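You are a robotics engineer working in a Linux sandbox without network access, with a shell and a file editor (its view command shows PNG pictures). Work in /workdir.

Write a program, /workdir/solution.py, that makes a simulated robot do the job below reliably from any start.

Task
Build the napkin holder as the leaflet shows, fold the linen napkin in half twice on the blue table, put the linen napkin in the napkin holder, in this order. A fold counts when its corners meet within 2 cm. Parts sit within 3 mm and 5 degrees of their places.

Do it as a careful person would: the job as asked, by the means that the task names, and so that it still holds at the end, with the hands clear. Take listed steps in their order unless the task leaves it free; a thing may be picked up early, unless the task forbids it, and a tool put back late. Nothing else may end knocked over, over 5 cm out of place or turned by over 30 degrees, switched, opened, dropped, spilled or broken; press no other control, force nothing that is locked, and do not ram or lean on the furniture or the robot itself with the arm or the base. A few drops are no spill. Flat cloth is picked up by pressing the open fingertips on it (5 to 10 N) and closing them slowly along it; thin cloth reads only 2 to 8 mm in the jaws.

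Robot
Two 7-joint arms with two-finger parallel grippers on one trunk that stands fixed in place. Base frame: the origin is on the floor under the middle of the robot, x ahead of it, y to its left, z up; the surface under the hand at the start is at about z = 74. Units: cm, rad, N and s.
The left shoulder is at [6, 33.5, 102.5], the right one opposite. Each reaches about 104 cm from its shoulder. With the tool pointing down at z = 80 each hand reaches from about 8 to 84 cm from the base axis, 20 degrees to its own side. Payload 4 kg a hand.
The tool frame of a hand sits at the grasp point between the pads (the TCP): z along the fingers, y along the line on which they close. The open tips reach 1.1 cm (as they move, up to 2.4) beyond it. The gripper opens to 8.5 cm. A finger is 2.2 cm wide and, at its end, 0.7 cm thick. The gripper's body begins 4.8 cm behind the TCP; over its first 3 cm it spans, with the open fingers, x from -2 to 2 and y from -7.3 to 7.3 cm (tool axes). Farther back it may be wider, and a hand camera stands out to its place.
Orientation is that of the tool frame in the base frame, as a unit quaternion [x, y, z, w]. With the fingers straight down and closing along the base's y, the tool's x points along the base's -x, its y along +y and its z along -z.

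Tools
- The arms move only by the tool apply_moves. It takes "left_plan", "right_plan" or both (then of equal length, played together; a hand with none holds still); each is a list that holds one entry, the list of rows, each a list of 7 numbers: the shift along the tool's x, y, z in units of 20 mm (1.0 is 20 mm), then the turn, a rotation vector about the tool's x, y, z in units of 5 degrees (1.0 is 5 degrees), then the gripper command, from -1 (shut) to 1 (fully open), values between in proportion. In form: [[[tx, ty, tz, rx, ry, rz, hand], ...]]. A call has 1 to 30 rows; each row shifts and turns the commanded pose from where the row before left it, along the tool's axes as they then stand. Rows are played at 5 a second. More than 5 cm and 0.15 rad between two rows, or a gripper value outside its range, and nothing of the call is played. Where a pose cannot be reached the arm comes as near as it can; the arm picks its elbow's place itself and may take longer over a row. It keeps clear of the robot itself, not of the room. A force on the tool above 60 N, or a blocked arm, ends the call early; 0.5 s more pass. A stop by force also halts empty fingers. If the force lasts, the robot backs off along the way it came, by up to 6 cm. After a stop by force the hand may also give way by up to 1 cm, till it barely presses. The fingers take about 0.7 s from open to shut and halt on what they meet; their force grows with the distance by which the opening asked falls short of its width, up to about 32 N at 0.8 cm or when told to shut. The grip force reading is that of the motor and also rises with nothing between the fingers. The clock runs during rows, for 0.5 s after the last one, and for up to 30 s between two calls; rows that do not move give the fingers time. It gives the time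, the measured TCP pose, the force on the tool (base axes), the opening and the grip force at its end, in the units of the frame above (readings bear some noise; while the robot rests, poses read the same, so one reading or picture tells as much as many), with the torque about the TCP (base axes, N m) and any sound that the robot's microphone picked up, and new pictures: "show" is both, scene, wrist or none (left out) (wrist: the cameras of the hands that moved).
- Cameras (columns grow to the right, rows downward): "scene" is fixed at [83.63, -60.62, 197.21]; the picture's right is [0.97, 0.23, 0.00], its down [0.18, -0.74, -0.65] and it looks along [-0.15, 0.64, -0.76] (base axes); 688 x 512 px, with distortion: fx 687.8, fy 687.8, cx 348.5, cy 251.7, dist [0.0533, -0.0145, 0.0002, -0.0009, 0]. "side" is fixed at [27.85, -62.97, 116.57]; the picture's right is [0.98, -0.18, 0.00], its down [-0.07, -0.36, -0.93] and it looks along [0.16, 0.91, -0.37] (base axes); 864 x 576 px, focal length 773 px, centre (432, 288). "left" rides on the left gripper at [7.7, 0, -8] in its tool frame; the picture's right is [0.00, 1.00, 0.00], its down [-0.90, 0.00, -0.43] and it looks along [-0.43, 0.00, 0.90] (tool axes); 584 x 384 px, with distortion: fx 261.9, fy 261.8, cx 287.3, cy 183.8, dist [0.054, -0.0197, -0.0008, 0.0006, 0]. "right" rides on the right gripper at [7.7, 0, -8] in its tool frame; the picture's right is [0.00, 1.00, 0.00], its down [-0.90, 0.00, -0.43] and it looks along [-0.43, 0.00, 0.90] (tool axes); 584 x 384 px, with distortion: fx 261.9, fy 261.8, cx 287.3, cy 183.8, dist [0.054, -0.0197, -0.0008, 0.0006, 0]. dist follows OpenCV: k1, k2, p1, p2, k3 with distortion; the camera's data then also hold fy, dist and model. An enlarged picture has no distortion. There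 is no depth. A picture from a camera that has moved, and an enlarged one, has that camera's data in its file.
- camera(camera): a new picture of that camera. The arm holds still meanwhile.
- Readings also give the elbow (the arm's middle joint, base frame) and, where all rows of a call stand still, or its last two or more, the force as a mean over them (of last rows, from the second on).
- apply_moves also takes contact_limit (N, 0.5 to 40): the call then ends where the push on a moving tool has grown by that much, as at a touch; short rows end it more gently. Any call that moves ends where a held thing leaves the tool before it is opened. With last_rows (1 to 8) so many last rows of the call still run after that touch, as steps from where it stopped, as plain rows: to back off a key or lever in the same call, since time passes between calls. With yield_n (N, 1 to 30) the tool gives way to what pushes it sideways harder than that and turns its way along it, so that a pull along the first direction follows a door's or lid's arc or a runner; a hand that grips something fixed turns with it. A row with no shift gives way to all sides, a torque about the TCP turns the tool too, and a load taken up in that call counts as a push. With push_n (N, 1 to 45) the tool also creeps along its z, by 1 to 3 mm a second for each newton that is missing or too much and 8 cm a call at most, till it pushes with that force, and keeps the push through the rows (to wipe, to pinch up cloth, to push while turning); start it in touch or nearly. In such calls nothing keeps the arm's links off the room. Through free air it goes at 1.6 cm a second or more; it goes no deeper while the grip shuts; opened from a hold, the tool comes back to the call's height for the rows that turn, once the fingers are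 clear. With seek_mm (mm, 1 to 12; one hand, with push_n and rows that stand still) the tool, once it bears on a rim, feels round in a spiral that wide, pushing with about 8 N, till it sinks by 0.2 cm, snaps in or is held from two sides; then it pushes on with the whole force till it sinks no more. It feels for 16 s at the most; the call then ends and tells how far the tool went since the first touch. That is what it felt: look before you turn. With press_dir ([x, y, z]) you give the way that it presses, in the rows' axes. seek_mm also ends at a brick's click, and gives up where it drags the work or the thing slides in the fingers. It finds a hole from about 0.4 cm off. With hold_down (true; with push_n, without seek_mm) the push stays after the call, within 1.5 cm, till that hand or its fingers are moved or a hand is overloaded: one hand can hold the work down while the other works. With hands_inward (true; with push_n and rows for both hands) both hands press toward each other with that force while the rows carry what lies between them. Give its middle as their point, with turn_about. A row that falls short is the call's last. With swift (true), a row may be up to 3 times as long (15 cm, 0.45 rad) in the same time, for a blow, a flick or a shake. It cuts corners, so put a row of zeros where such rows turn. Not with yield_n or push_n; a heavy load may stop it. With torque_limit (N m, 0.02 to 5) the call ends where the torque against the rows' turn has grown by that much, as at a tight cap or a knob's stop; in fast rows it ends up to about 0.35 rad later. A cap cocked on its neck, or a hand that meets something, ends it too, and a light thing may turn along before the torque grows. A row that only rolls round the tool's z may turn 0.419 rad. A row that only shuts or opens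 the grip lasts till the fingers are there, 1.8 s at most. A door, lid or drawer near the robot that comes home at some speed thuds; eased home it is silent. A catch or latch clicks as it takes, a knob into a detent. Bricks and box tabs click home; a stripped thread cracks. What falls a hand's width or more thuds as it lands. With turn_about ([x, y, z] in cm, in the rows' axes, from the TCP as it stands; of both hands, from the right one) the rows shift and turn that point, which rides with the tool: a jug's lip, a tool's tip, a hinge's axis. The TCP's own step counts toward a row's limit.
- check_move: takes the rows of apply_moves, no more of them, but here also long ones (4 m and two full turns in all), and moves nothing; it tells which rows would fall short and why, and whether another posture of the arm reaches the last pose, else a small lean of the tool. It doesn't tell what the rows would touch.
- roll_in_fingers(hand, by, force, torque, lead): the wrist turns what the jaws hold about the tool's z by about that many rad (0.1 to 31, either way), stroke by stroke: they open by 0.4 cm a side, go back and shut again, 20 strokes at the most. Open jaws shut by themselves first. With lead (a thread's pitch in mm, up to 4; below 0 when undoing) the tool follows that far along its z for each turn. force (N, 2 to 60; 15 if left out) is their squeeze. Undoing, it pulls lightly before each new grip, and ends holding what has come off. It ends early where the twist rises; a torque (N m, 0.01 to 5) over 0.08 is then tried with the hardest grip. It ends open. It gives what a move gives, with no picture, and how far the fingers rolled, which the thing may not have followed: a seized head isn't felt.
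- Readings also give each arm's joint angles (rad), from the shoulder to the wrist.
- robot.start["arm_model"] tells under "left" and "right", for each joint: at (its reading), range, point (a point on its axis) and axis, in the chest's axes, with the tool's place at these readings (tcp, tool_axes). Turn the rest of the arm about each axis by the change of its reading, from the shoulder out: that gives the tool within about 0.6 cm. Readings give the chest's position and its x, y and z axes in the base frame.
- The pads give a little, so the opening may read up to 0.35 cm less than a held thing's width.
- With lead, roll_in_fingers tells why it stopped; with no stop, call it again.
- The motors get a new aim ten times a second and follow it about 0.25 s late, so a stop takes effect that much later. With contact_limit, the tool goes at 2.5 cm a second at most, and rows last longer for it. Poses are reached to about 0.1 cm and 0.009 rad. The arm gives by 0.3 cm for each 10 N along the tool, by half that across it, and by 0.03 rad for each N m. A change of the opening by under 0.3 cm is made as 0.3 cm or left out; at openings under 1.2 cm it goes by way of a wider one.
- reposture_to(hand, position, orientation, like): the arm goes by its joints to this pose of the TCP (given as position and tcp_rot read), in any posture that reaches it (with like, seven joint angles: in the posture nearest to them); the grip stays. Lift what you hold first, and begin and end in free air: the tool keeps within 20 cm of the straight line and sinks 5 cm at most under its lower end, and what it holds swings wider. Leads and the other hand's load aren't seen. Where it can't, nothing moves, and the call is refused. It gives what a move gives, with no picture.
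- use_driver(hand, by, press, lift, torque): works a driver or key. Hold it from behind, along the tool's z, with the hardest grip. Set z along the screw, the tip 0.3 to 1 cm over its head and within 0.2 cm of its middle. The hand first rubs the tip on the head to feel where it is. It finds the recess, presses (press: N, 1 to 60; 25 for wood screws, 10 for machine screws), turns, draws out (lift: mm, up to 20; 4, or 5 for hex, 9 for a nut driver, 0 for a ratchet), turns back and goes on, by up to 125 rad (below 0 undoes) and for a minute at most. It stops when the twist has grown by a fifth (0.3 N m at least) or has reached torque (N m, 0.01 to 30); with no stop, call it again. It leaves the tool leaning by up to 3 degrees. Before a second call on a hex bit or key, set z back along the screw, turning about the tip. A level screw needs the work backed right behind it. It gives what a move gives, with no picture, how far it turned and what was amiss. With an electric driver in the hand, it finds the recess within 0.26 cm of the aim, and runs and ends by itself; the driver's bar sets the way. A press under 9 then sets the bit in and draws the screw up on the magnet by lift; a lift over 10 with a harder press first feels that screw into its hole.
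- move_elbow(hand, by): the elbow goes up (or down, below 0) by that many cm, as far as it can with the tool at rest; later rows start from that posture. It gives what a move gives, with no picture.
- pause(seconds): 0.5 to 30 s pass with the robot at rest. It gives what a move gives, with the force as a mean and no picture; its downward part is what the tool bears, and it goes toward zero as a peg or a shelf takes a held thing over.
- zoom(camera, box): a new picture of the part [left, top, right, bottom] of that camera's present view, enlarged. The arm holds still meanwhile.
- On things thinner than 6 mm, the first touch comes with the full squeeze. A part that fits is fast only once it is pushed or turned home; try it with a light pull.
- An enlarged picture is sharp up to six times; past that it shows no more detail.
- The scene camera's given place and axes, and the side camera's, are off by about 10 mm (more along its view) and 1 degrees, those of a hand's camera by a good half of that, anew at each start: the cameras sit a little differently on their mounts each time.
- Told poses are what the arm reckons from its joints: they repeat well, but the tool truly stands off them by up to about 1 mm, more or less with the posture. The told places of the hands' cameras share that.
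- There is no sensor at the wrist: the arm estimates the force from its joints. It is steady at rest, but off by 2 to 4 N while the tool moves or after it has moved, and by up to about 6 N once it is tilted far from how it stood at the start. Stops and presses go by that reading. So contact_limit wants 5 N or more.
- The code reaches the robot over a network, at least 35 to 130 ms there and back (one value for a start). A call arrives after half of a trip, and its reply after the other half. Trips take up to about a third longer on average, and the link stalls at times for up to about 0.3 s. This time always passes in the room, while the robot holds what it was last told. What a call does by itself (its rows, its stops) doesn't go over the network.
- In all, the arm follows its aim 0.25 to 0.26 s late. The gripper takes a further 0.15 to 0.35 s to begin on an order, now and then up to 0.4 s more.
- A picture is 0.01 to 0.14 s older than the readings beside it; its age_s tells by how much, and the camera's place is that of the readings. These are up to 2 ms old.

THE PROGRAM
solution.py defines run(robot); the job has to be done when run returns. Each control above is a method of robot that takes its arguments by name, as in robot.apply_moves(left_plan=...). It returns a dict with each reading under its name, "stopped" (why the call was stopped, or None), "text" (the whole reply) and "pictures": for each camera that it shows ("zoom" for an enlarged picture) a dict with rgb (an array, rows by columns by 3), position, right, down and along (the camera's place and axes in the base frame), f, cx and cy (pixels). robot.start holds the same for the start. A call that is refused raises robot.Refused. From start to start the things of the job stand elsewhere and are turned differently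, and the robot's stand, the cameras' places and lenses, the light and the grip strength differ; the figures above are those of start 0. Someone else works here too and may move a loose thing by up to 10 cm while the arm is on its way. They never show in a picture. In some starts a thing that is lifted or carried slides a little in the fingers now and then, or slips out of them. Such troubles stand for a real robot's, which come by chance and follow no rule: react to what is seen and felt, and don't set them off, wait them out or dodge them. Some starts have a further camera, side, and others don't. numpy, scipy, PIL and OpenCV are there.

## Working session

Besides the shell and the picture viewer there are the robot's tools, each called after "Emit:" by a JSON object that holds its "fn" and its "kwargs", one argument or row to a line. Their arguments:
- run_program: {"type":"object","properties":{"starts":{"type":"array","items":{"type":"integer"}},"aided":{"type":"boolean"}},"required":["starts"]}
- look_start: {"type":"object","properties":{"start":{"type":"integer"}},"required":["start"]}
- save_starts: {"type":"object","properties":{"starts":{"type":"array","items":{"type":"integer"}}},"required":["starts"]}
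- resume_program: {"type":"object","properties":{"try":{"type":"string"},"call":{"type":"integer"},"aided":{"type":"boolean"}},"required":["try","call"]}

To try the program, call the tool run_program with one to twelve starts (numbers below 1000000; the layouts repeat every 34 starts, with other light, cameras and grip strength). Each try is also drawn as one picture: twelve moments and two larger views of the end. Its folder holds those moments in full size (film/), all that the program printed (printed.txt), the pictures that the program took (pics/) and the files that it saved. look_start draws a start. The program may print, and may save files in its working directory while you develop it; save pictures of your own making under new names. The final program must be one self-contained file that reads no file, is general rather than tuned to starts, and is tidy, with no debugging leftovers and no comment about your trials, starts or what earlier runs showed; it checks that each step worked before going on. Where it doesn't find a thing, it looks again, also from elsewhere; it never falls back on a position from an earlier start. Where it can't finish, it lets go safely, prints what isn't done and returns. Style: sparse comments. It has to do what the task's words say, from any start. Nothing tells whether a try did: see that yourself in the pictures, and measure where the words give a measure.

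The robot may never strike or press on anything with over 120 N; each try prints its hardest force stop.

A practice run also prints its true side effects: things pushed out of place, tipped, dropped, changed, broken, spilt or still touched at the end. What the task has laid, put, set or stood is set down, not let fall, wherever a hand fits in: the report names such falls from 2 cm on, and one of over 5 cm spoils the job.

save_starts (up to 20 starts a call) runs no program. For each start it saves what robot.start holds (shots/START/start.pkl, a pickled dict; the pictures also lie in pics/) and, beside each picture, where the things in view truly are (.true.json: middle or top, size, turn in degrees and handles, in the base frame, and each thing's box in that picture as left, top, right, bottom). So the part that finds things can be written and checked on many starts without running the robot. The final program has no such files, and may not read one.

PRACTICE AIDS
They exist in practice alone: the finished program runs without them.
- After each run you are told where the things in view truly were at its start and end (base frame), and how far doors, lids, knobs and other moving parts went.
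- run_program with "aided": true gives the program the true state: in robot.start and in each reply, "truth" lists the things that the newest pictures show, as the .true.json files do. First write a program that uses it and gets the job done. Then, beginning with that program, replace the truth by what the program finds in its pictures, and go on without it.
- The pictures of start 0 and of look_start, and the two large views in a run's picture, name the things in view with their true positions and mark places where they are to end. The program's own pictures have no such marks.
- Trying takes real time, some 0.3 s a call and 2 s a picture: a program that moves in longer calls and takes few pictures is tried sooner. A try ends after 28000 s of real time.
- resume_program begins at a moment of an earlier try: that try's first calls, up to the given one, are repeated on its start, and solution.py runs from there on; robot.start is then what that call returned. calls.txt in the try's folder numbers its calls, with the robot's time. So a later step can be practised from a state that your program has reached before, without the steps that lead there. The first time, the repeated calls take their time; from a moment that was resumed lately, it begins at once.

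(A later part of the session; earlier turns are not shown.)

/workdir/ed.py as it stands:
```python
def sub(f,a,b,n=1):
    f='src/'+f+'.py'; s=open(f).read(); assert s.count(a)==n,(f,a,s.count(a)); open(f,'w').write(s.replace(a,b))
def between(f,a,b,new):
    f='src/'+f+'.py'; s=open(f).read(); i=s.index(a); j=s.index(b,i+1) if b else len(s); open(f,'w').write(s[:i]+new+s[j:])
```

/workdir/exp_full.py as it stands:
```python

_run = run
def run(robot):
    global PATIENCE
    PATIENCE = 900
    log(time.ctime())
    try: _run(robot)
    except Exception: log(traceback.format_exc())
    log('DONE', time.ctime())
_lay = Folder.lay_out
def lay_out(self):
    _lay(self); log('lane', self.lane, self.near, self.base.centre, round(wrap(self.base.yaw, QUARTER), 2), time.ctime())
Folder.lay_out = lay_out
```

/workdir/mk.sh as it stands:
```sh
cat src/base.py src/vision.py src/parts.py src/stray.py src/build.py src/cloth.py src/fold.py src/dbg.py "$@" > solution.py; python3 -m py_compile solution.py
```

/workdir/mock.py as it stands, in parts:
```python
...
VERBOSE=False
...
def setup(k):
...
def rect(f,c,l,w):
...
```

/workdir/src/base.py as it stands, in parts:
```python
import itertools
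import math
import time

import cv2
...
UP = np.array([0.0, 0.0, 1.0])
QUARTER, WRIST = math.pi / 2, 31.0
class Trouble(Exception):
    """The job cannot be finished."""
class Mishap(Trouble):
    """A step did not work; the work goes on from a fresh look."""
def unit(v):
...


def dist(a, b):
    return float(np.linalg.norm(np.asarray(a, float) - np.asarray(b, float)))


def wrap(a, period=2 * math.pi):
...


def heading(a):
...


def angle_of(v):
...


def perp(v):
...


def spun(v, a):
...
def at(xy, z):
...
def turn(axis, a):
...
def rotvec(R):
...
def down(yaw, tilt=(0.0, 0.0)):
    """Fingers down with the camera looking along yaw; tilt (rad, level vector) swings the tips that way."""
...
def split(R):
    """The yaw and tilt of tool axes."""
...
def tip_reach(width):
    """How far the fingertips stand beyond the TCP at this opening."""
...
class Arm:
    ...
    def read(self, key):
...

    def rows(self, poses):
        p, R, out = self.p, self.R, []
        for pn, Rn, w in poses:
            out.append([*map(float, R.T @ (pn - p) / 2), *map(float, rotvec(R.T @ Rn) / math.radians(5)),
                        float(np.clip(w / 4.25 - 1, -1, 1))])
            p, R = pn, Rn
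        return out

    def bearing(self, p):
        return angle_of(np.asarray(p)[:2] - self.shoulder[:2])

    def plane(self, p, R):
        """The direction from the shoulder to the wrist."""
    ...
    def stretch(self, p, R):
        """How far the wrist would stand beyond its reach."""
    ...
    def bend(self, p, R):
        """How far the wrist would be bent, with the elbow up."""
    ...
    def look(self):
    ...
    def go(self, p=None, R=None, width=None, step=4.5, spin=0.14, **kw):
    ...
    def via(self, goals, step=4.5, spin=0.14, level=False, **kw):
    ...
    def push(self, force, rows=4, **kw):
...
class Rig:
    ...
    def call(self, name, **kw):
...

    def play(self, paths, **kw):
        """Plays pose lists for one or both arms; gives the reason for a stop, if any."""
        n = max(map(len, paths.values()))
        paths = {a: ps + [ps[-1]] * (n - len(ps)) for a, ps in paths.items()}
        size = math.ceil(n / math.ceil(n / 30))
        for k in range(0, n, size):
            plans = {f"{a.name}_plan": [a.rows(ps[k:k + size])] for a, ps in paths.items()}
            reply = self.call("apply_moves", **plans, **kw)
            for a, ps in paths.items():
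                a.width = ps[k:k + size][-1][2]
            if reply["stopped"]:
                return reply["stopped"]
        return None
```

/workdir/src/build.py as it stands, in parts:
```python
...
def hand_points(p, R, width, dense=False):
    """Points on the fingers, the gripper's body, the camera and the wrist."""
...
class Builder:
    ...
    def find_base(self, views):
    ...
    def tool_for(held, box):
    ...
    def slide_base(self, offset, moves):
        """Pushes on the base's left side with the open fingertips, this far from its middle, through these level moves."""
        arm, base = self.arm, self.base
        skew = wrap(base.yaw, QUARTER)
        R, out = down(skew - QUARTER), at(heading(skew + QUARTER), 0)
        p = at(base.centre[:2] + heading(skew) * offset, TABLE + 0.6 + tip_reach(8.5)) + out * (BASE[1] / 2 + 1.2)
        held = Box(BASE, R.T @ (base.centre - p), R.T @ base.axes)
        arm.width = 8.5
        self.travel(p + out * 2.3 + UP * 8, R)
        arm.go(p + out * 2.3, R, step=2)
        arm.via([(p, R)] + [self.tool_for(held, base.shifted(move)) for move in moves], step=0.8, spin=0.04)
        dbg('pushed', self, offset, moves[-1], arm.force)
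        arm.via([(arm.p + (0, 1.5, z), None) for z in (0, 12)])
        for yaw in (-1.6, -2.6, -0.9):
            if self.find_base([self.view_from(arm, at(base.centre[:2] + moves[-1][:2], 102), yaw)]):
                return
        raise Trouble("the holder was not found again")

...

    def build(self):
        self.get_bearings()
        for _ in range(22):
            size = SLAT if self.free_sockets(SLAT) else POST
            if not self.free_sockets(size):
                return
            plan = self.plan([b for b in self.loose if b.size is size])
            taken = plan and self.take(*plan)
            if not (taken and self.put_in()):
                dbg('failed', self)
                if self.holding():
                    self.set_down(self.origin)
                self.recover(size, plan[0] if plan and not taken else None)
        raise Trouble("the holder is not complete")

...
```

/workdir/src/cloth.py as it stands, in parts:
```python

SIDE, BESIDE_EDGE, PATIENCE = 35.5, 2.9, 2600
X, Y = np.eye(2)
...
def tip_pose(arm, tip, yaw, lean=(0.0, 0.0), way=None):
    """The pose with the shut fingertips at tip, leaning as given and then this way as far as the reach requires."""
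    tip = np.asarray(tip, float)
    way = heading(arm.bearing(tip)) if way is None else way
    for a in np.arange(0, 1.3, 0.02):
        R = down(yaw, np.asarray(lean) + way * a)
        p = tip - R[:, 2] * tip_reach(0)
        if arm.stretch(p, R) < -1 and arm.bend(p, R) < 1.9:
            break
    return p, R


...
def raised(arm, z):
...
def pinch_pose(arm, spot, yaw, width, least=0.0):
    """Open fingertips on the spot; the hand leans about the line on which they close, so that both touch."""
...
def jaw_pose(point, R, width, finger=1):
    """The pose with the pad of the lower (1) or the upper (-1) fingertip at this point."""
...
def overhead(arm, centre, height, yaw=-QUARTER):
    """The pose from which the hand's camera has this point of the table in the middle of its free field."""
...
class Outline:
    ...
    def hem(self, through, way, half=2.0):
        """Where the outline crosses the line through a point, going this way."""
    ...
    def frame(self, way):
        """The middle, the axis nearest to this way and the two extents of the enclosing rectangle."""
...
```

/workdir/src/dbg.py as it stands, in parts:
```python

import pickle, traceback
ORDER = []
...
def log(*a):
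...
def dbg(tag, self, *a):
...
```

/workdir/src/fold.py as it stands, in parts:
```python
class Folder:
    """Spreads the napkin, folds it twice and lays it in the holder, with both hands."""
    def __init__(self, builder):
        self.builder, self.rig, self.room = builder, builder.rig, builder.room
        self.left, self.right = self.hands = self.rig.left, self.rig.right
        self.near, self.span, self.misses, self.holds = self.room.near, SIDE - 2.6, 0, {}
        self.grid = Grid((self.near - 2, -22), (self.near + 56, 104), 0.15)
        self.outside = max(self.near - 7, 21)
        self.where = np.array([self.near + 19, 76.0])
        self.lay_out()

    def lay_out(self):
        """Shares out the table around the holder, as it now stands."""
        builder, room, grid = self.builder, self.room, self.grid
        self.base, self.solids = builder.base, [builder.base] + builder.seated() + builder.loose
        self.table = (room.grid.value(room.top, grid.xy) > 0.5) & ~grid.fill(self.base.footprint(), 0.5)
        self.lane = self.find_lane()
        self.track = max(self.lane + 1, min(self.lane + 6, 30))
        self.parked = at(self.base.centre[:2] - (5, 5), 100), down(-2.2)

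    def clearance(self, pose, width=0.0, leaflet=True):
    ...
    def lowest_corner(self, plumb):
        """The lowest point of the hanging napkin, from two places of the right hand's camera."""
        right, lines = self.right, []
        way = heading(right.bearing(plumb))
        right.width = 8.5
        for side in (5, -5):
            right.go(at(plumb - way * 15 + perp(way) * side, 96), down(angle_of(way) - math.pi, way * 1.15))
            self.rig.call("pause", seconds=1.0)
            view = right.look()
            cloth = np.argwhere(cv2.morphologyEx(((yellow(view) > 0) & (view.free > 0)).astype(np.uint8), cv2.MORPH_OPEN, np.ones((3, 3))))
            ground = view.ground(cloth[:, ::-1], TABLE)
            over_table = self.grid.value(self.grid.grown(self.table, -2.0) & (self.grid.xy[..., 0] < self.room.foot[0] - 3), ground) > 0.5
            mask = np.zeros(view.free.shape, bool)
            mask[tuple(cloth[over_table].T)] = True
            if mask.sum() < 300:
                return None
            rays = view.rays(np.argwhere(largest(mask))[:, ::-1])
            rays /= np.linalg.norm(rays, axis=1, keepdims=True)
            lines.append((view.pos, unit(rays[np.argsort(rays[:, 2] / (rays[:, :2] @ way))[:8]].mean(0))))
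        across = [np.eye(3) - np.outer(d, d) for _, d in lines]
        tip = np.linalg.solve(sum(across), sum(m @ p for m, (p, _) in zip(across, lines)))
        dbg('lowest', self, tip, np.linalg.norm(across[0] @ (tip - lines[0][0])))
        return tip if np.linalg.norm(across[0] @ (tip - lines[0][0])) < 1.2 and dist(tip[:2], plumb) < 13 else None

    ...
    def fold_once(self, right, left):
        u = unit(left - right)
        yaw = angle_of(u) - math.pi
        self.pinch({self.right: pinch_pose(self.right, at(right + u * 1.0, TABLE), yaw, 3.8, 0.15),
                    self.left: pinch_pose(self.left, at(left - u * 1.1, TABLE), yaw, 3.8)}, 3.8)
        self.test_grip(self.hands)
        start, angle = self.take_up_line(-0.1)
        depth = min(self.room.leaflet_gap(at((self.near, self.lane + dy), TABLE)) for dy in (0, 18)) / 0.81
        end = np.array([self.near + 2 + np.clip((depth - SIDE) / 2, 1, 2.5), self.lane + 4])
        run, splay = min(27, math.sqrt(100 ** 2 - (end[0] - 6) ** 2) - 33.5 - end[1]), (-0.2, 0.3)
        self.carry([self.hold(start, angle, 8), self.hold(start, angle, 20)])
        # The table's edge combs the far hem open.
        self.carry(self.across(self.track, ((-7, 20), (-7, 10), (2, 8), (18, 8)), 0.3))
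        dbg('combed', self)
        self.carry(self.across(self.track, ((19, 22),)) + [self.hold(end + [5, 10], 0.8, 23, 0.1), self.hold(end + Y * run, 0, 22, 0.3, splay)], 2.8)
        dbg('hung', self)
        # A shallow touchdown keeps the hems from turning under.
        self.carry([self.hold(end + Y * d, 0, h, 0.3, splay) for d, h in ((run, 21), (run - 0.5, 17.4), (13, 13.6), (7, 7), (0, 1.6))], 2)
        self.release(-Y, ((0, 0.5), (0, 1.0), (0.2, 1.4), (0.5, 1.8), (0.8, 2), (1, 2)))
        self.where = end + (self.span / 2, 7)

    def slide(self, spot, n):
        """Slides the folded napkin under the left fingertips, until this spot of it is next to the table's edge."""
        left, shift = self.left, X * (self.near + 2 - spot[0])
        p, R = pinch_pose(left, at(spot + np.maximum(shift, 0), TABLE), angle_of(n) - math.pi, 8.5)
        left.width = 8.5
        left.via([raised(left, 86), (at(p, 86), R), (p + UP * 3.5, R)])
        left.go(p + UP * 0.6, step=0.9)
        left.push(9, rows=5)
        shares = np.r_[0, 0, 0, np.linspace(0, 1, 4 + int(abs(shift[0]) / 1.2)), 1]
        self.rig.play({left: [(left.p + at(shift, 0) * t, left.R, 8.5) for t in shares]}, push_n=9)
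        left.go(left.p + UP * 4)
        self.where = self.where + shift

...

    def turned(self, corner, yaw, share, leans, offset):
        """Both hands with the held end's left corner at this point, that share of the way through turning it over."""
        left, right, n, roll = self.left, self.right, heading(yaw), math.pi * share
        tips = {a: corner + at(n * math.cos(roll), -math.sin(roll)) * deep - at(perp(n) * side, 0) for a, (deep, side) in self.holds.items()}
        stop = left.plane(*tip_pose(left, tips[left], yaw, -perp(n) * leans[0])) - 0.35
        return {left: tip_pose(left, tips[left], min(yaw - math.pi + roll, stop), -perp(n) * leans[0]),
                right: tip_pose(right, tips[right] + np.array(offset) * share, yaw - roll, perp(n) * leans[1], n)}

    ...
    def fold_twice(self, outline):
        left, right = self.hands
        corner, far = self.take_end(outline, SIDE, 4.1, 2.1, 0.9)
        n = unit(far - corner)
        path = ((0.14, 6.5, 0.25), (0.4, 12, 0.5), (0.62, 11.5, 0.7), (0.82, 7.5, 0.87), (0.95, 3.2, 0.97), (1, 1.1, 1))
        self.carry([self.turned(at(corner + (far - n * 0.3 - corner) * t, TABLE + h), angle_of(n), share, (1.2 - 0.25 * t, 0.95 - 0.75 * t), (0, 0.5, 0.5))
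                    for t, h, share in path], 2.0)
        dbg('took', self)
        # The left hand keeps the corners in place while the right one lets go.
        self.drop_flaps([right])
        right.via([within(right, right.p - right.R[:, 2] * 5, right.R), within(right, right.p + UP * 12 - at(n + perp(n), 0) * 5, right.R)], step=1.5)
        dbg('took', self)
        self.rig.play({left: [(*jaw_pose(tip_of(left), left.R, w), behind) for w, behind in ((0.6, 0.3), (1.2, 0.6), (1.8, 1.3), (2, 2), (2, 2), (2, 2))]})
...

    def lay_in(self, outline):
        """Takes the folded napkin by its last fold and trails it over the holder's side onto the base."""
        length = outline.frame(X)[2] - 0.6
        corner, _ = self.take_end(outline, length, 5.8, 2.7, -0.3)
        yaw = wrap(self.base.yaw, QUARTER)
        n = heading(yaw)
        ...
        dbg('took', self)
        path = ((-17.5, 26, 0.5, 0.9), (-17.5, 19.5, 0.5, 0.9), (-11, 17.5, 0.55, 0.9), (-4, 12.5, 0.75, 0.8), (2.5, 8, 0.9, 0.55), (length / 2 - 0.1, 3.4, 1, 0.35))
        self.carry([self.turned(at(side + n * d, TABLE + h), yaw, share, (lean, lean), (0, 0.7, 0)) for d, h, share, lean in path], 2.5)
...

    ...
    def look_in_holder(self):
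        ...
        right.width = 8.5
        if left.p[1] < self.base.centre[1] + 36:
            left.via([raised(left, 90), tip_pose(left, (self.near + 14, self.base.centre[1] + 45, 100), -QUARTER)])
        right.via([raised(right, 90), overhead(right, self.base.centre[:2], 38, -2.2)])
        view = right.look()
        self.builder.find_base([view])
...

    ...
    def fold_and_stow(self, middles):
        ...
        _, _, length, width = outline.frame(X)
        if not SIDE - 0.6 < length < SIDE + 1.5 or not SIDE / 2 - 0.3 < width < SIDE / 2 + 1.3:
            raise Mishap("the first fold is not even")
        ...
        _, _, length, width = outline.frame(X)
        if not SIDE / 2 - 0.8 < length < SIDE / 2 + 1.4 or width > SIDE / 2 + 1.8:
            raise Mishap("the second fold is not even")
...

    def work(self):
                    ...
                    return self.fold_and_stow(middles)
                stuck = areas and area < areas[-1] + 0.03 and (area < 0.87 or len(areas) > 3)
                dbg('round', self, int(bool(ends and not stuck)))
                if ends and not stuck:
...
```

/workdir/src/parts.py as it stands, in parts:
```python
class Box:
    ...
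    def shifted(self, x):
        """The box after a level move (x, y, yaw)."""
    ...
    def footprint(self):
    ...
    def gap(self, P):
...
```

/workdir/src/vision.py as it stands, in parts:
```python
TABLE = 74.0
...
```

```bash
cd /workdir && python3 - <<'E'
import glob,re
for d in sorted(glob.glob('runs/0[56]*_start*')):
    try: L=open(d+'/log.txt').read().split('\n')
    except: continue
    cur=None
    for l in L:
        l=re.sub(r' +',' ',l).replace('[ ','[').replace(' ]',']')
        m=re.search(r'seen area (0\.[45]\d+).* a (\S+) size (\S+) (\S+) hidden 0 F1 near (\[.*?\]) far (\[.*?\])',l)
        if m and float(m[3])>34.5: 
            if cur: print(cur)
            cur=f"{d[5:].replace('_start',':')} {m[3]} {m[4]} {m[5]} {m[6]}"
        m=re.search(r'seen area (0\.2\d+).* size (\S+) (\S+) hidden 0 F2 max (\S+) x (\[.*?\]) y (\[.*?\])',l)
        if m and cur: print(cur,'->',m[2],m[3],m[4],m[5],m[6]); cur=None
    if cur: print(cur)
E
```

```text
050:0 36.43 18.55 [0.5 0.2 0.] [0.5 0.3 0.] -> 18.97 19.55 2.6 [0.1 1.1 -0.9 -0.3] [1.2 0.2 -0.9 -0.6]
051:0 36.33 18.60 [0.5 0.2 0.] [0.5 0.3 0.] -> 18.54 18.60 1.1 [0.1 -0.4 -0.1 0.4] [-0.5 0.4 -0.1 0.2]
052:0 36.32 18.60 [0.5 0.2 0.] [0.5 0.3 0.]
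056:0 36.33 18.60 [0.5 0.2 0.] [0.5 0.3 0.] -> 18.38 19.78 1.8 [-0. 0.7 -0.6 -0.] [-0.7 -0.7 0.5 0.8]
057:0 36.33 18.60 [0.5 0.2 0.] [0.5 0.3 0.] -> 18.61 18.71 1.5 [-0.2 0.7 -0.5 0.1] [0.5 -0.1 -0.3 -0.]
058:0 36.33 18.60 [0.5 0.2 0.] [0.5 0.3 0.] -> 18.37 18.57 1.4 [-0.2 0.5 -0.4 0.2] [0.3 -0.3 -0.1 0.2]
060:105 36.44 18.45 [0.3 -0.4 2.1] [-0.4 0.7 0.5] -> 18.10 18.46 1.3 [-0.5 0.1 0.4 0.] [0. -0.3 -0.2 0.4]
060:107 36.30 18.68 [-0.2 0.6 0.] [-1. -0.1 1.5] -> 18.04 18.53 1.1 [-0.3 -0.1 0.6 -0.] [0.1 -0.3 0. 0.1]
060:110 36.23 18.29 [-0.2 -0.1 0.1] [-0.5 0.1 0.1] -> 16.77 18.61 16.7 [3. -9.7 3.6 3.2] [2.6 -7.2 2.4 2.3]
060:110 36.45 18.44 [0.2 0.3 0.4] [-0.4 0. 0.6] -> 18.24 18.86 12.2 [3.1 -8.7 2.8 2.7] [0.3 -2.7 1.1 1.1]
060:112 36.53 18.39 [0.5 0.2 0.] [0.7 -0.1 0.] -> 18.45 18.64 2.0 [-0.9 -0.4 0.3 1.1] [0. 0. 0. -0.2]
060:116 36.54 18.14 [-0.4 0. 0.3] [-0.8 0.4 0.5]
060:118 36.19 18.56 [0.6 0.3 0.6] [-0.2 -0.2 0.1] -> 18.32 18.82 1.4 [-0.4 0.3 0.1 0.] [0.3 -0.2 0. -0.1]
060:121 36.15 18.46 [0.1 0.1 0.4] [-0.5 0. 0.1] -> 18.04 18.58 1.3 [-0.1 0.3 0.1 -0.4] [-0.1 -0.5 0.4 0.3]
060:125 36.46 18.32 [0.1 -0.1 0.7] [-0.3 0.3 0.] -> 18.08 18.86 1.4 [-0.4 -0.3 0.5 0.2] [-0.3 -0.4 0.2 0.6]
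060:133 36.75 18.30 [1.1 0.2 0.2] [0.9 -0.4 0.]
```

```bash
cd /workdir && python3 - <<'E'
from ed import *
sub('base','import math\nimport time\n','import math\nimport re\n')
sub('dbg','import pickle, traceback','import pickle, traceback, time')
between('base','    def rows(self','    def bearing','''    def rows(self, poses):
        p, R, out = self.p, self.R, []
        for pn, Rn, w in poses:
            shift, spin = capped(R.T @ (pn - p), 4.9), capped(rotvec(R.T @ Rn), 0.148)
            out.append([*map(float, shift / 2), *map(float, spin / math.radians(5)), float(np.clip(w / 4.25 - 1, -1, 1))])
            p, R = p + R @ shift, R @ Rot.from_rotvec(spin).as_matrix()
        return out

''')
sub('base','def dist(a, b):','''def capped(v, length):
    return unit(v) * min(np.linalg.norm(v), length)


def dist(a, b):''')
between('base','    def play(self',None,'''    def play(self, paths, **kw):
        """Plays pose lists for one or both arms, going on after a row that fell short; gives the reason for a stop, if any."""
        n, done, shortfalls = max(map(len, paths.values())), 0, 0
        paths = {a: ps + [ps[-1]] * (n - len(ps)) for a, ps in paths.items()}
        while done < n:
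            size = math.ceil((n - done) / math.ceil((n - done) / 30))
            reply = self.call("apply_moves", **{f"{a.name}_plan": [a.rows(ps[done:done + size])] for a, ps in paths.items()}, **kw)
            short = re.search(r"\\(row (\\d+):[^|]*?short by", reply["text"])
            done, shortfalls = done + (int(short[1]) if short else size), shortfalls + bool(short)
            for a, ps in paths.items():
                a.width = ps[done - 1][2]
            if reply["stopped"] or shortfalls > 5:
                return reply["stopped"] or "out of reach"
        return None
''')
sub('base','[^|]*?short by','.*short by')
sub('cloth','''    for a in np.arange(0, 1.3, 0.02):
        R = down(yaw, np.asarray(lean) + way * a)
        p = tip - R[:, 2] * tip_reach(0)
        if arm.stretch(p, R) < -1 and arm.bend(p, R) < 1.9:''','''    for a in sorted(np.arange(-25, 65) * 0.02, key=abs):
        R = down(yaw, np.asarray(lean) + way * a)
        p = tip - R[:, 2] * tip_reach(0)
        if -43 < arm.stretch(p, R) < -1 and arm.bend(p, R) < 1.9:''')
sub('cloth','SIDE, BESIDE_EDGE, PATIENCE = 35.5, 2.9, 2600','SIDE, BESIDE_EDGE, OVERHANG, PATIENCE = 35.5, 2.6, 3.8, 2600')
between('build','''        arm.via([(p, R)] + [self.tool_for(held, base.shifted(move))''','    def build(self','''        arm.via([(p, R)] + [self.tool_for(held, base.shifted(move)) for move in moves], step=0.5, spin=0.03, contact_limit=15)
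        dbg('pushed', self, offset, moves[-1], arm.force)
        arm.via([(arm.p + (0, 1.5, z), None) for z in (0, 12)])
        self.base = base.shifted(moves[-1])
        if not self.look_at_holder(arm)[1]:
            raise Trouble("the holder was not found again")

    def look_at_holder(self, arm):
        """A view of the holder from above, and whether the holder was found in it."""
        arm.width = 8.5
        for yaw in (-2.2, -1.6, -3.0, -4.2):
            arm.via([raised(arm, 90), overhead(arm, self.base.centre[:2], 40, yaw)])
            view = arm.look()
            if self.find_base([view]):
                return view, True
        return view, False

    def make_room(self):
        """Sets the holder square at the table's right edge, so that the right hand can work beside it."""
        for _ in range(3):
            skew, corners = wrap(self.base.yaw, QUARTER), self.base.footprint()
            room = corners[:, 1].min() - self.room.right + 0.2
            shift = min(corners[:, 1].max() - 17, room)
            if abs(skew) > 0.17 and room > -4:
                lever = heading(skew) * math.copysign(9.4, skew)
                self.slide_base(math.copysign(7.5, skew), [at(spun(lever, a) - lever, a) for a in -skew * np.linspace(0.2, 1, 5)])
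            elif shift > 1.5:
                self.slide_base(0, [np.array([0, -shift, -skew * min(1, shift / 4)])])
            else:
                return

''')
sub('fold','''        self.track = max(self.lane + 1, min(self.lane + 6, 30))''','''        self.track = max(self.lane + 1, min(self.lane + 6, math.sqrt(88.6 ** 2 - (self.near + 27.3) ** 2) - 33.5))''')
sub('fold','''        run, splay = min(27, math.sqrt(100 ** 2 - (end[0] - 6) ** 2) - 33.5 - end[1]), (-0.2, 0.3)
''','''        # Close to the trunk the right arm cannot go far to the left without meeting the other.
        run, splay = min(27, 44 + end[0] / 2 - end[1]), (-0.2, 0.3)
''')
between('fold','    def slide(self','    def turned(self','''    def slide(self, spot, yaw, shift, twist):
        """Shifts and twists the folded napkin under the open left fingertips, which press on this spot."""
        left = self.left
        p, R = pinch_pose(left, at(spot + X * min(shift, 0), TABLE), yaw - math.pi, 8.5)
        p[0] -= min(shift, 0)
        left.width = 8.5
        left.via([raised(left, 86), (at(p, 86), R), (p + UP * 3.5, R)])
        left.go(p + UP * 0.6, step=0.9)
        left.push(9, rows=5)
        shares = np.r_[0, 0, 0, np.linspace(0, 1, 4 + int(max(abs(shift) / 1.2, abs(twist) / 0.085))), 1]
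        self.rig.play({left: [(left.p + at(X, 0) * shift * t, turn(UP, twist * t) @ left.R, 8.5) for t in shares]}, push_n=9)
        left.go(left.p + UP * 4)
        self.where = self.where + X * shift

    def take_end(self, outline, length, depth, thickness):
        """Takes the folded napkin's near end by its faces, in both hands; gives its near and its far left corner."""
        middle, n, extent, _ = outline.frame(X)
        end, oblong = middle - n * length / 2, length > 30
        for overhang in OVERHANG + np.array([0, 0, 0.5, -0.3, 0.7, 0]):
            spot = end + n * (overhang + 2)
            shift = self.near + 2 - spot[0]
            self.slide(spot + X * max(shift, 0), angle_of(n), shift, 0 if oblong else -angle_of(n))
            outline = self.see(36, 0)
            stations = [np.array([self.near + d, outline.centre[1]]) for d in (2.5, length - overhang - 3)]
            a, b = (outline.hem(station, Y, 1.5) - Y * 0.2 for station in stations)
            n = unit(b - a) if oblong else outline.frame(X)[1]
            far = outline.hem(b - perp(n) * 3.5, n, 2.5) + perp(n) * 3.5 - n * (extent - length) / 2
            corner = np.array([far[0] - n[0] * length, a[1] - n[1] * (2.5 + overhang)])
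            width = a[1] - outline.hem(stations[0], -Y, 1.5)[1] - 0.1
            end = corner - perp(n) * width / 2
            end[0] = max(end[0], corner[0])
            dbg('corner', self, corner, far, round(width, 2), round(self.near - corner[0], 2))
            if end[0] < self.near - overhang + 0.6 and corner[0] > self.near - overhang - 1.2:
                deep = self.near - BESIDE_EDGE - corner[0]
                # The open side droops, so the left fingers get less of it.
                self.holds = {self.left: (deep - 0.4, depth), self.right: (deep - n[1] * width, width - depth)}
                if self.scoop(corner[1] - depth, corner[1] - width + depth, thickness):
                    return corner, far
                thickness -= 0.02 * (not oblong)
        raise Mishap("the napkin's end could not be taken")

    def scoop(self, left_y, right_y, thickness):
        """Brings a finger of each hand up under the overhang and shuts the hands; backs out again if a layer is missing."""
        hands = {self.left: (left_y, 1, -math.pi, 1.2, 7.5), self.right: (right_y, -1, 0, 0.95, 6.5)}

        def pose(arm, back, height, lean, inward, width):
            y, side, yaw, flat, _ = hands[arm]
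            # The left fingers point at the table's edge to get under the drooping corners.
            inward *= arm is self.left
            R = turn(UP, 0.28 * inward) @ down(yaw, -Y * side * min(lean, flat))
            return jaw_pose(np.array([self.near - BESIDE_EDGE + inward, y + side * back, TABLE + height]), R, width)

        def move(stations, *pace, **kw):
            return self.rig.move({a: [pose(a, *station, a.width) for station in stations] for a in hands}, *pace, **kw)

        def jaws(shares):
            self.rig.play({a: [(*pose(a, *way[-1], hands[a][-1] * now), hands[a][-1] * then) for now, then in zip(shares, shares[1:])] for a in hands})
        for arm in hands:
            arm.width = hands[arm][-1]
        way = [(5.5, 14, 0.9, 0), (5.5, 1.5, 1, 0), (5.5, -4.6, 1, 1), (0, -4.6, 1, 1), (0, -3, 1, 1), (0, -0.3, 1, 1), (0, 1.2, 1.2, 0)]
        move(way[:2])
        if move(way[2:5], 1.0, contact_limit=12):
            raise Mishap("the hands did not get under the napkin's end")
        move(way[5:], 0.8, 0.06)
        jaws(np.clip(1 - np.arange(13) / 9, 0, 1))
        dbg('took', self)
        if self.left.opening > thickness and self.right.opening > 0.1:
            return True
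        jaws(np.clip(np.arange(13) / 9, 0, 1))
        move(way[-2:0:-1], 1.0, 0.08)
        move(way[:1])
        return False

''')
sub('fold','''stop = left.plane(*tip_pose(left, tips[left], yaw, -perp(n) * leans[0])) - 0.35
        return {left: tip_pose(left, tips[left], min(yaw - math.pi + roll, stop), -perp(n) * leans[0]),''','''stop = left.plane(*tip_pose(left, tips[left], yaw, -perp(n) * leans[0], n)) - 0.35
        return {left: tip_pose(left, tips[left], min(yaw - math.pi + roll, stop), -perp(n) * leans[0], n),''')
sub('fold','self.take_end(outline, SIDE, 4.1, 2.1, 0.9)','self.take_end(outline, SIDE, 2.1, 0.175)')
sub('fold','(far - n * 0.3 - corner) * t','(far - corner) * t')
sub('fold','''        """Takes the folded napkin by its last fold and trails it over the holder's side onto the base."""
        length = outline.frame(X)[2] - 0.6
        corner, _ = self.take_end(outline, length, 5.8, 2.7, -0.3)
''','''        """Takes the folded napkin by its corners and trails it over the holder's side onto the base."""
        middle, n, _, _ = outline.frame(X)
        self.slide(middle, -0.8, self.near + 14 - middle[0], QUARTER - angle_of(n))
        outline = self.see(34, 0)
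        length = outline.frame(X)[2] - 0.6
        corner, _ = self.take_end(outline, length, 2.5, 0.265)
''')
sub('fold','(length / 2 - 0.1, 3.4, 1, 0.35)','(length / 2 - 0.4, 3.4, 1, 0.35)')
between('fold','''        right.width = 8.5
        if left.p[1] < self.base''','''        self.lay_out()
        layer, seen''','''        if left.p[1] < self.base.centre[1] + 36:
            left.via([raised(left, 90), tip_pose(left, (self.near + 14, self.base.centre[1] + 45, 100), -QUARTER)])
        view, _ = self.builder.look_at_holder(right)
''')
sub('fold','''not SIDE - 0.6 < length < SIDE + 1.5 or not SIDE / 2 - 0.3 < width < SIDE / 2 + 1.3''','''not SIDE - 0.6 < length < SIDE + 1.2 or not SIDE / 2 - 0.3 < width < SIDE / 2 + 1.2''')
sub('fold','''not SIDE / 2 - 0.8 < length < SIDE / 2 + 1.4 or width > SIDE / 2 + 1.8''','''not SIDE / 2 - 0.5 < length < SIDE / 2 + 1.1 or width > SIDE / 2 + 1.6''')
sub('fold','''                stuck = areas and area < areas[-1] + 0.03 and (area < 0.87 or len(areas) > 3)
''','''                draws = 1 if area < 0.65 else 2 if area < 0.87 else 4
                stuck = len(areas) >= draws and area < areas[-draws] + 0.03
''')
E
sed -i 's/PATIENCE = 900/PATIENCE = 760/' exp_full.py; sh mk.sh exp_full.py; python3 undef.py
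cat > t10.py <<'E'
exec(open('mock.py').read())
for k in range(24):
    rig,b=setup(k); VERBOSE=k==0
    base=b.base; skew=wrap(base.yaw,QUARTER); base=base.shifted((0,0,-skew)); c=base.footprint(); sh=min(c[:,1].max()-17,c[:,1].min()-b.room.right+0.2); b.base=base.shifted((0,-max(sh,0),0))
    f=Folder(b); worst={}
    play=rig.play
    slab=Box(np.array([80,200,3.]),(f.near+40,40,72.5),np.eye(3))
    def spy(paths,**kw):
        name=[x.name for x in traceback.extract_stack() if x.name in ('slide','scoop','fold_twice','lay_in','drop_flaps')]
        for a,ps in paths.items():
            for p,R,w in ps:
                key=name[0][:4]+(name[-1][:4] if len(name)>1 else '')+a.name[0] if name else 'x'; worst[key]=round(min(worst.get(key,99),f.clearance((p,R),w)),1)
                if 'scoop' in name and k==0:
                    P=hand_points(p,R,w,True); g=slab.gap(P); worst['T'+key]=round(min(worst.get('T'+key,99),g.min()),2)
                    if g.min()<0.5: print(key,p,R.T@(P[np.argmin(g)]-p),g.min())
                worst['S']=round(min(worst.get('S',99),a.stretch(p,R)+45),1)
        return play(paths,**kw)
    rig.play=spy; y=f.lane+2.5
    for a in f.hands: a.go(*tip_pose(a,(f.near+15,35 if a is f.left else 0,95),-2))
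    worst.clear()
    def see(h,*a,**k): return rect(f,(f.near+14,y+9),18.4,18.3) if h==34 else rect(f,(f.near+(L-3.8)/2+0.3,y+9),L-3.8,18.3)
    f.see=see
    L=35.5; f.fold_twice(rect(f,(f.near+19.5,y+9),36.2,18.3))
    f.right.go(*f.parked)
    L=17.75; f.lay_in(rect(f,(f.near+23,y+9),18.4,18.3))
    print(k,round(rig.last['t']),round(f.near,1),round(f.lane,1),round(f.track,1),b.base.centre[:2].round(1),{k:float(v) for k,v in worst.items() if v<1.5})
E
python3 t10.py 2>&1 | cut -c1-220 | head -60
```

```text
undefined set()
self.? set()
unused []
foldscool [33.12 44.02 73.34] [ 5.  -3.  -6.5] 0.32326412332868415
foldscool [33.12 43.1  73.34] [ 5.  -3.  -6.5] 0.32326412332868415
foldscool [33.12 42.19 73.34] [ 5.  -3.  -6.5] 0.32326412332868415
foldscool [33.12 41.27 73.34] [ 5.  -3.  -6.5] 0.32326412332868415
foldscool [33.12 40.35 73.34] [ 5.  -3.  -6.5] 0.32326412332868415
foldscool [33.12 39.44 73.34] [ 5.  -3.  -6.5] 0.32326412332868415
foldscool [33.12 38.52 73.34] [ 5.  -3.  -6.5] 0.32326412332868415
lay_scool [33.12 43.62 73.34] [ 5.  -3.  -6.5] 0.32326412332868415
lay_scool [33.12 42.7  73.34] [ 5.  -3.  -6.5] 0.32326412332868415
lay_scool [33.12 41.79 73.34] [ 5.  -3.  -6.5] 0.32326412332868415
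lay_scool [33.12 40.87 73.34] [ 5.  -3.  -6.5] 0.32326412332868415
lay_scool [33.12 39.95 73.34] [ 5.  -3.  -6.5] 0.32326412332868415
lay_scool [33.12 39.04 73.34] [ 5.  -3.  -6.5] 0.32326412332868415
lay_scool [33.12 38.12 73.34] [ 5.  -3.  -6.5] 0.32326412332868415
0 110 34.5 20.9 26.9 [56.6  4. ] {'Tfoldscool': 0.32, 'Tfoldscoor': 0.6, 'Tlay_scool': 0.32, 'Tlay_scoor': 0.6, 'lay_l': 1.2, 'lay_r': 1.4, 'lay_dropl': 0.5, 'lay_dropr': 0.6}
1 110 34.5 21.2 27.2 [53.2  4.3] {'lay_l': 1.2, 'lay_r': 1.4, 'lay_dropl': 0.5, 'lay_dropr': 0.6}
2 110 34.5 21.2 27.2 [53.   4.3] {'lay_l': 1.2, 'lay_r': 1.4, 'lay_dropl': 0.5, 'lay_dropr': 0.6}
3 110 29.5 21.2 27.2 [49.5  4.3] {'lay_l': 1.2, 'lay_r': 1.4, 'lay_dropl': 0.5, 'lay_dropr': 0.6}
4 110 29.5 21.2 27.2 [47.9  4.3] {'lay_l': 1.2, 'lay_r': 1.4, 'lay_dropl': 0.5, 'lay_dropr': 0.6}
5 110 34.5 20.0 26.0 [55.2  3.1] {'lay_l': 1.2, 'lay_r': 1.4, 'lay_dropl': 0.5, 'lay_dropr': 0.6}
6 110 34.5 21.2 27.2 [52.5  4.3] {'lay_l': 1.2, 'lay_r': 1.4, 'lay_dropl': 0.5, 'lay_dropr': 0.6}
7 110 24.5 26.0 32.0 [43.5  9.1] {'S': 1.1, 'lay_l': 1.2, 'lay_r': 1.4, 'lay_dropl': 0.5, 'lay_dropr': 0.6}
8 110 34.5 21.2 27.2 [55.9  4.3] {'lay_l': 1.2, 'lay_r': 1.4, 'lay_dropl': 0.5, 'lay_dropr': 0.6}
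9 110 34.5 20.0 26.0 [53.6  3.1] {'lay_l': 1.2, 'lay_r': 1.4, 'lay_dropl': 0.5, 'lay_dropr': 0.6}
10 110 29.5 23.7 29.7 [45.4  4.3] {'foldscoor': 1.3, 'lay_scoor': 1.3, 'lay_l': 1.2, 'lay_r': 1.4, 'lay_dropl': 0.5, 'lay_dropr': 0.6}
11 112 34.5 28.8 30.0 [51.3  9.4] {'lay_l': 1.2, 'lay_r': 1.4, 'lay_dropl': 0.5, 'lay_dropr': 0.6}
12 110 34.5 20.9 26.9 [56.6  4. ] {'lay_l': 1.2, 'lay_r': 1.4, 'lay_dropl': 0.5, 'lay_dropr': 0.6}
13 110 34.5 21.2 27.2 [53.1  4.3] {'lay_l': 1.2, 'lay_r': 1.4, 'lay_dropl': 0.5, 'lay_dropr': 0.6}
14 110 34.5 21.2 27.2 [53.7  4.3] {'lay_l': 1.2, 'lay_r': 1.4, 'lay_dropl': 0.5, 'lay_dropr': 0.6}
15 110 29.5 21.2 27.2 [49.5  4.3] {'lay_l': 1.2, 'lay_r': 1.4, 'lay_dropl': 0.5, 'lay_dropr': 0.6}
16 110 29.5 21.2 27.2 [48.   4.3] {'lay_l': 1.2, 'lay_r': 1.4, 'lay_dropl': 0.5, 'lay_dropr': 0.6}
17 110 34.5 20.0 26.0 [54.4  3.1] {'lay_l': 1.2, 'lay_r': 1.4, 'lay_dropl': 0.5, 'lay_dropr': 0.6}
18 110 34.5 21.2 27.2 [53.8  4.3] {'lay_l': 1.2, 'lay_r': 1.4, 'lay_dropl': 0.5, 'lay_dropr': 0.6}
19 110 34.5 21.2 27.2 [52.5  4.3] {'lay_l': 1.2, 'lay_r': 1.4, 'lay_dropl': 0.5, 'lay_dropr': 0.6}
20 110 34.5 21.2 27.2 [55.6  4.3] {'lay_l': 1.2, 'lay_r': 1.4, 'lay_dropl': 0.5, 'lay_dropr': 0.6}
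21 110 34.5 20.0 26.0 [53.6  3.1] {'lay_l': 1.2, 'lay_r': 1.4, 'lay_dropl': 0.5, 'lay_dropr': 0.6}
22 110 24.5 26.0 32.0 [43.7  9.1] {'S': 1.1, 'lay_l': 1.2, 'lay_r': 1.4, 'lay_dropl': 0.5, 'lay_dropr': 0.6}
23 111 34.5 25.4 30.0 [54.8  8.5] {'lay_l': 1.2, 'lay_r': 1.4, 'lay_dropl': 0.5, 'lay_dropr': 0.6}
```

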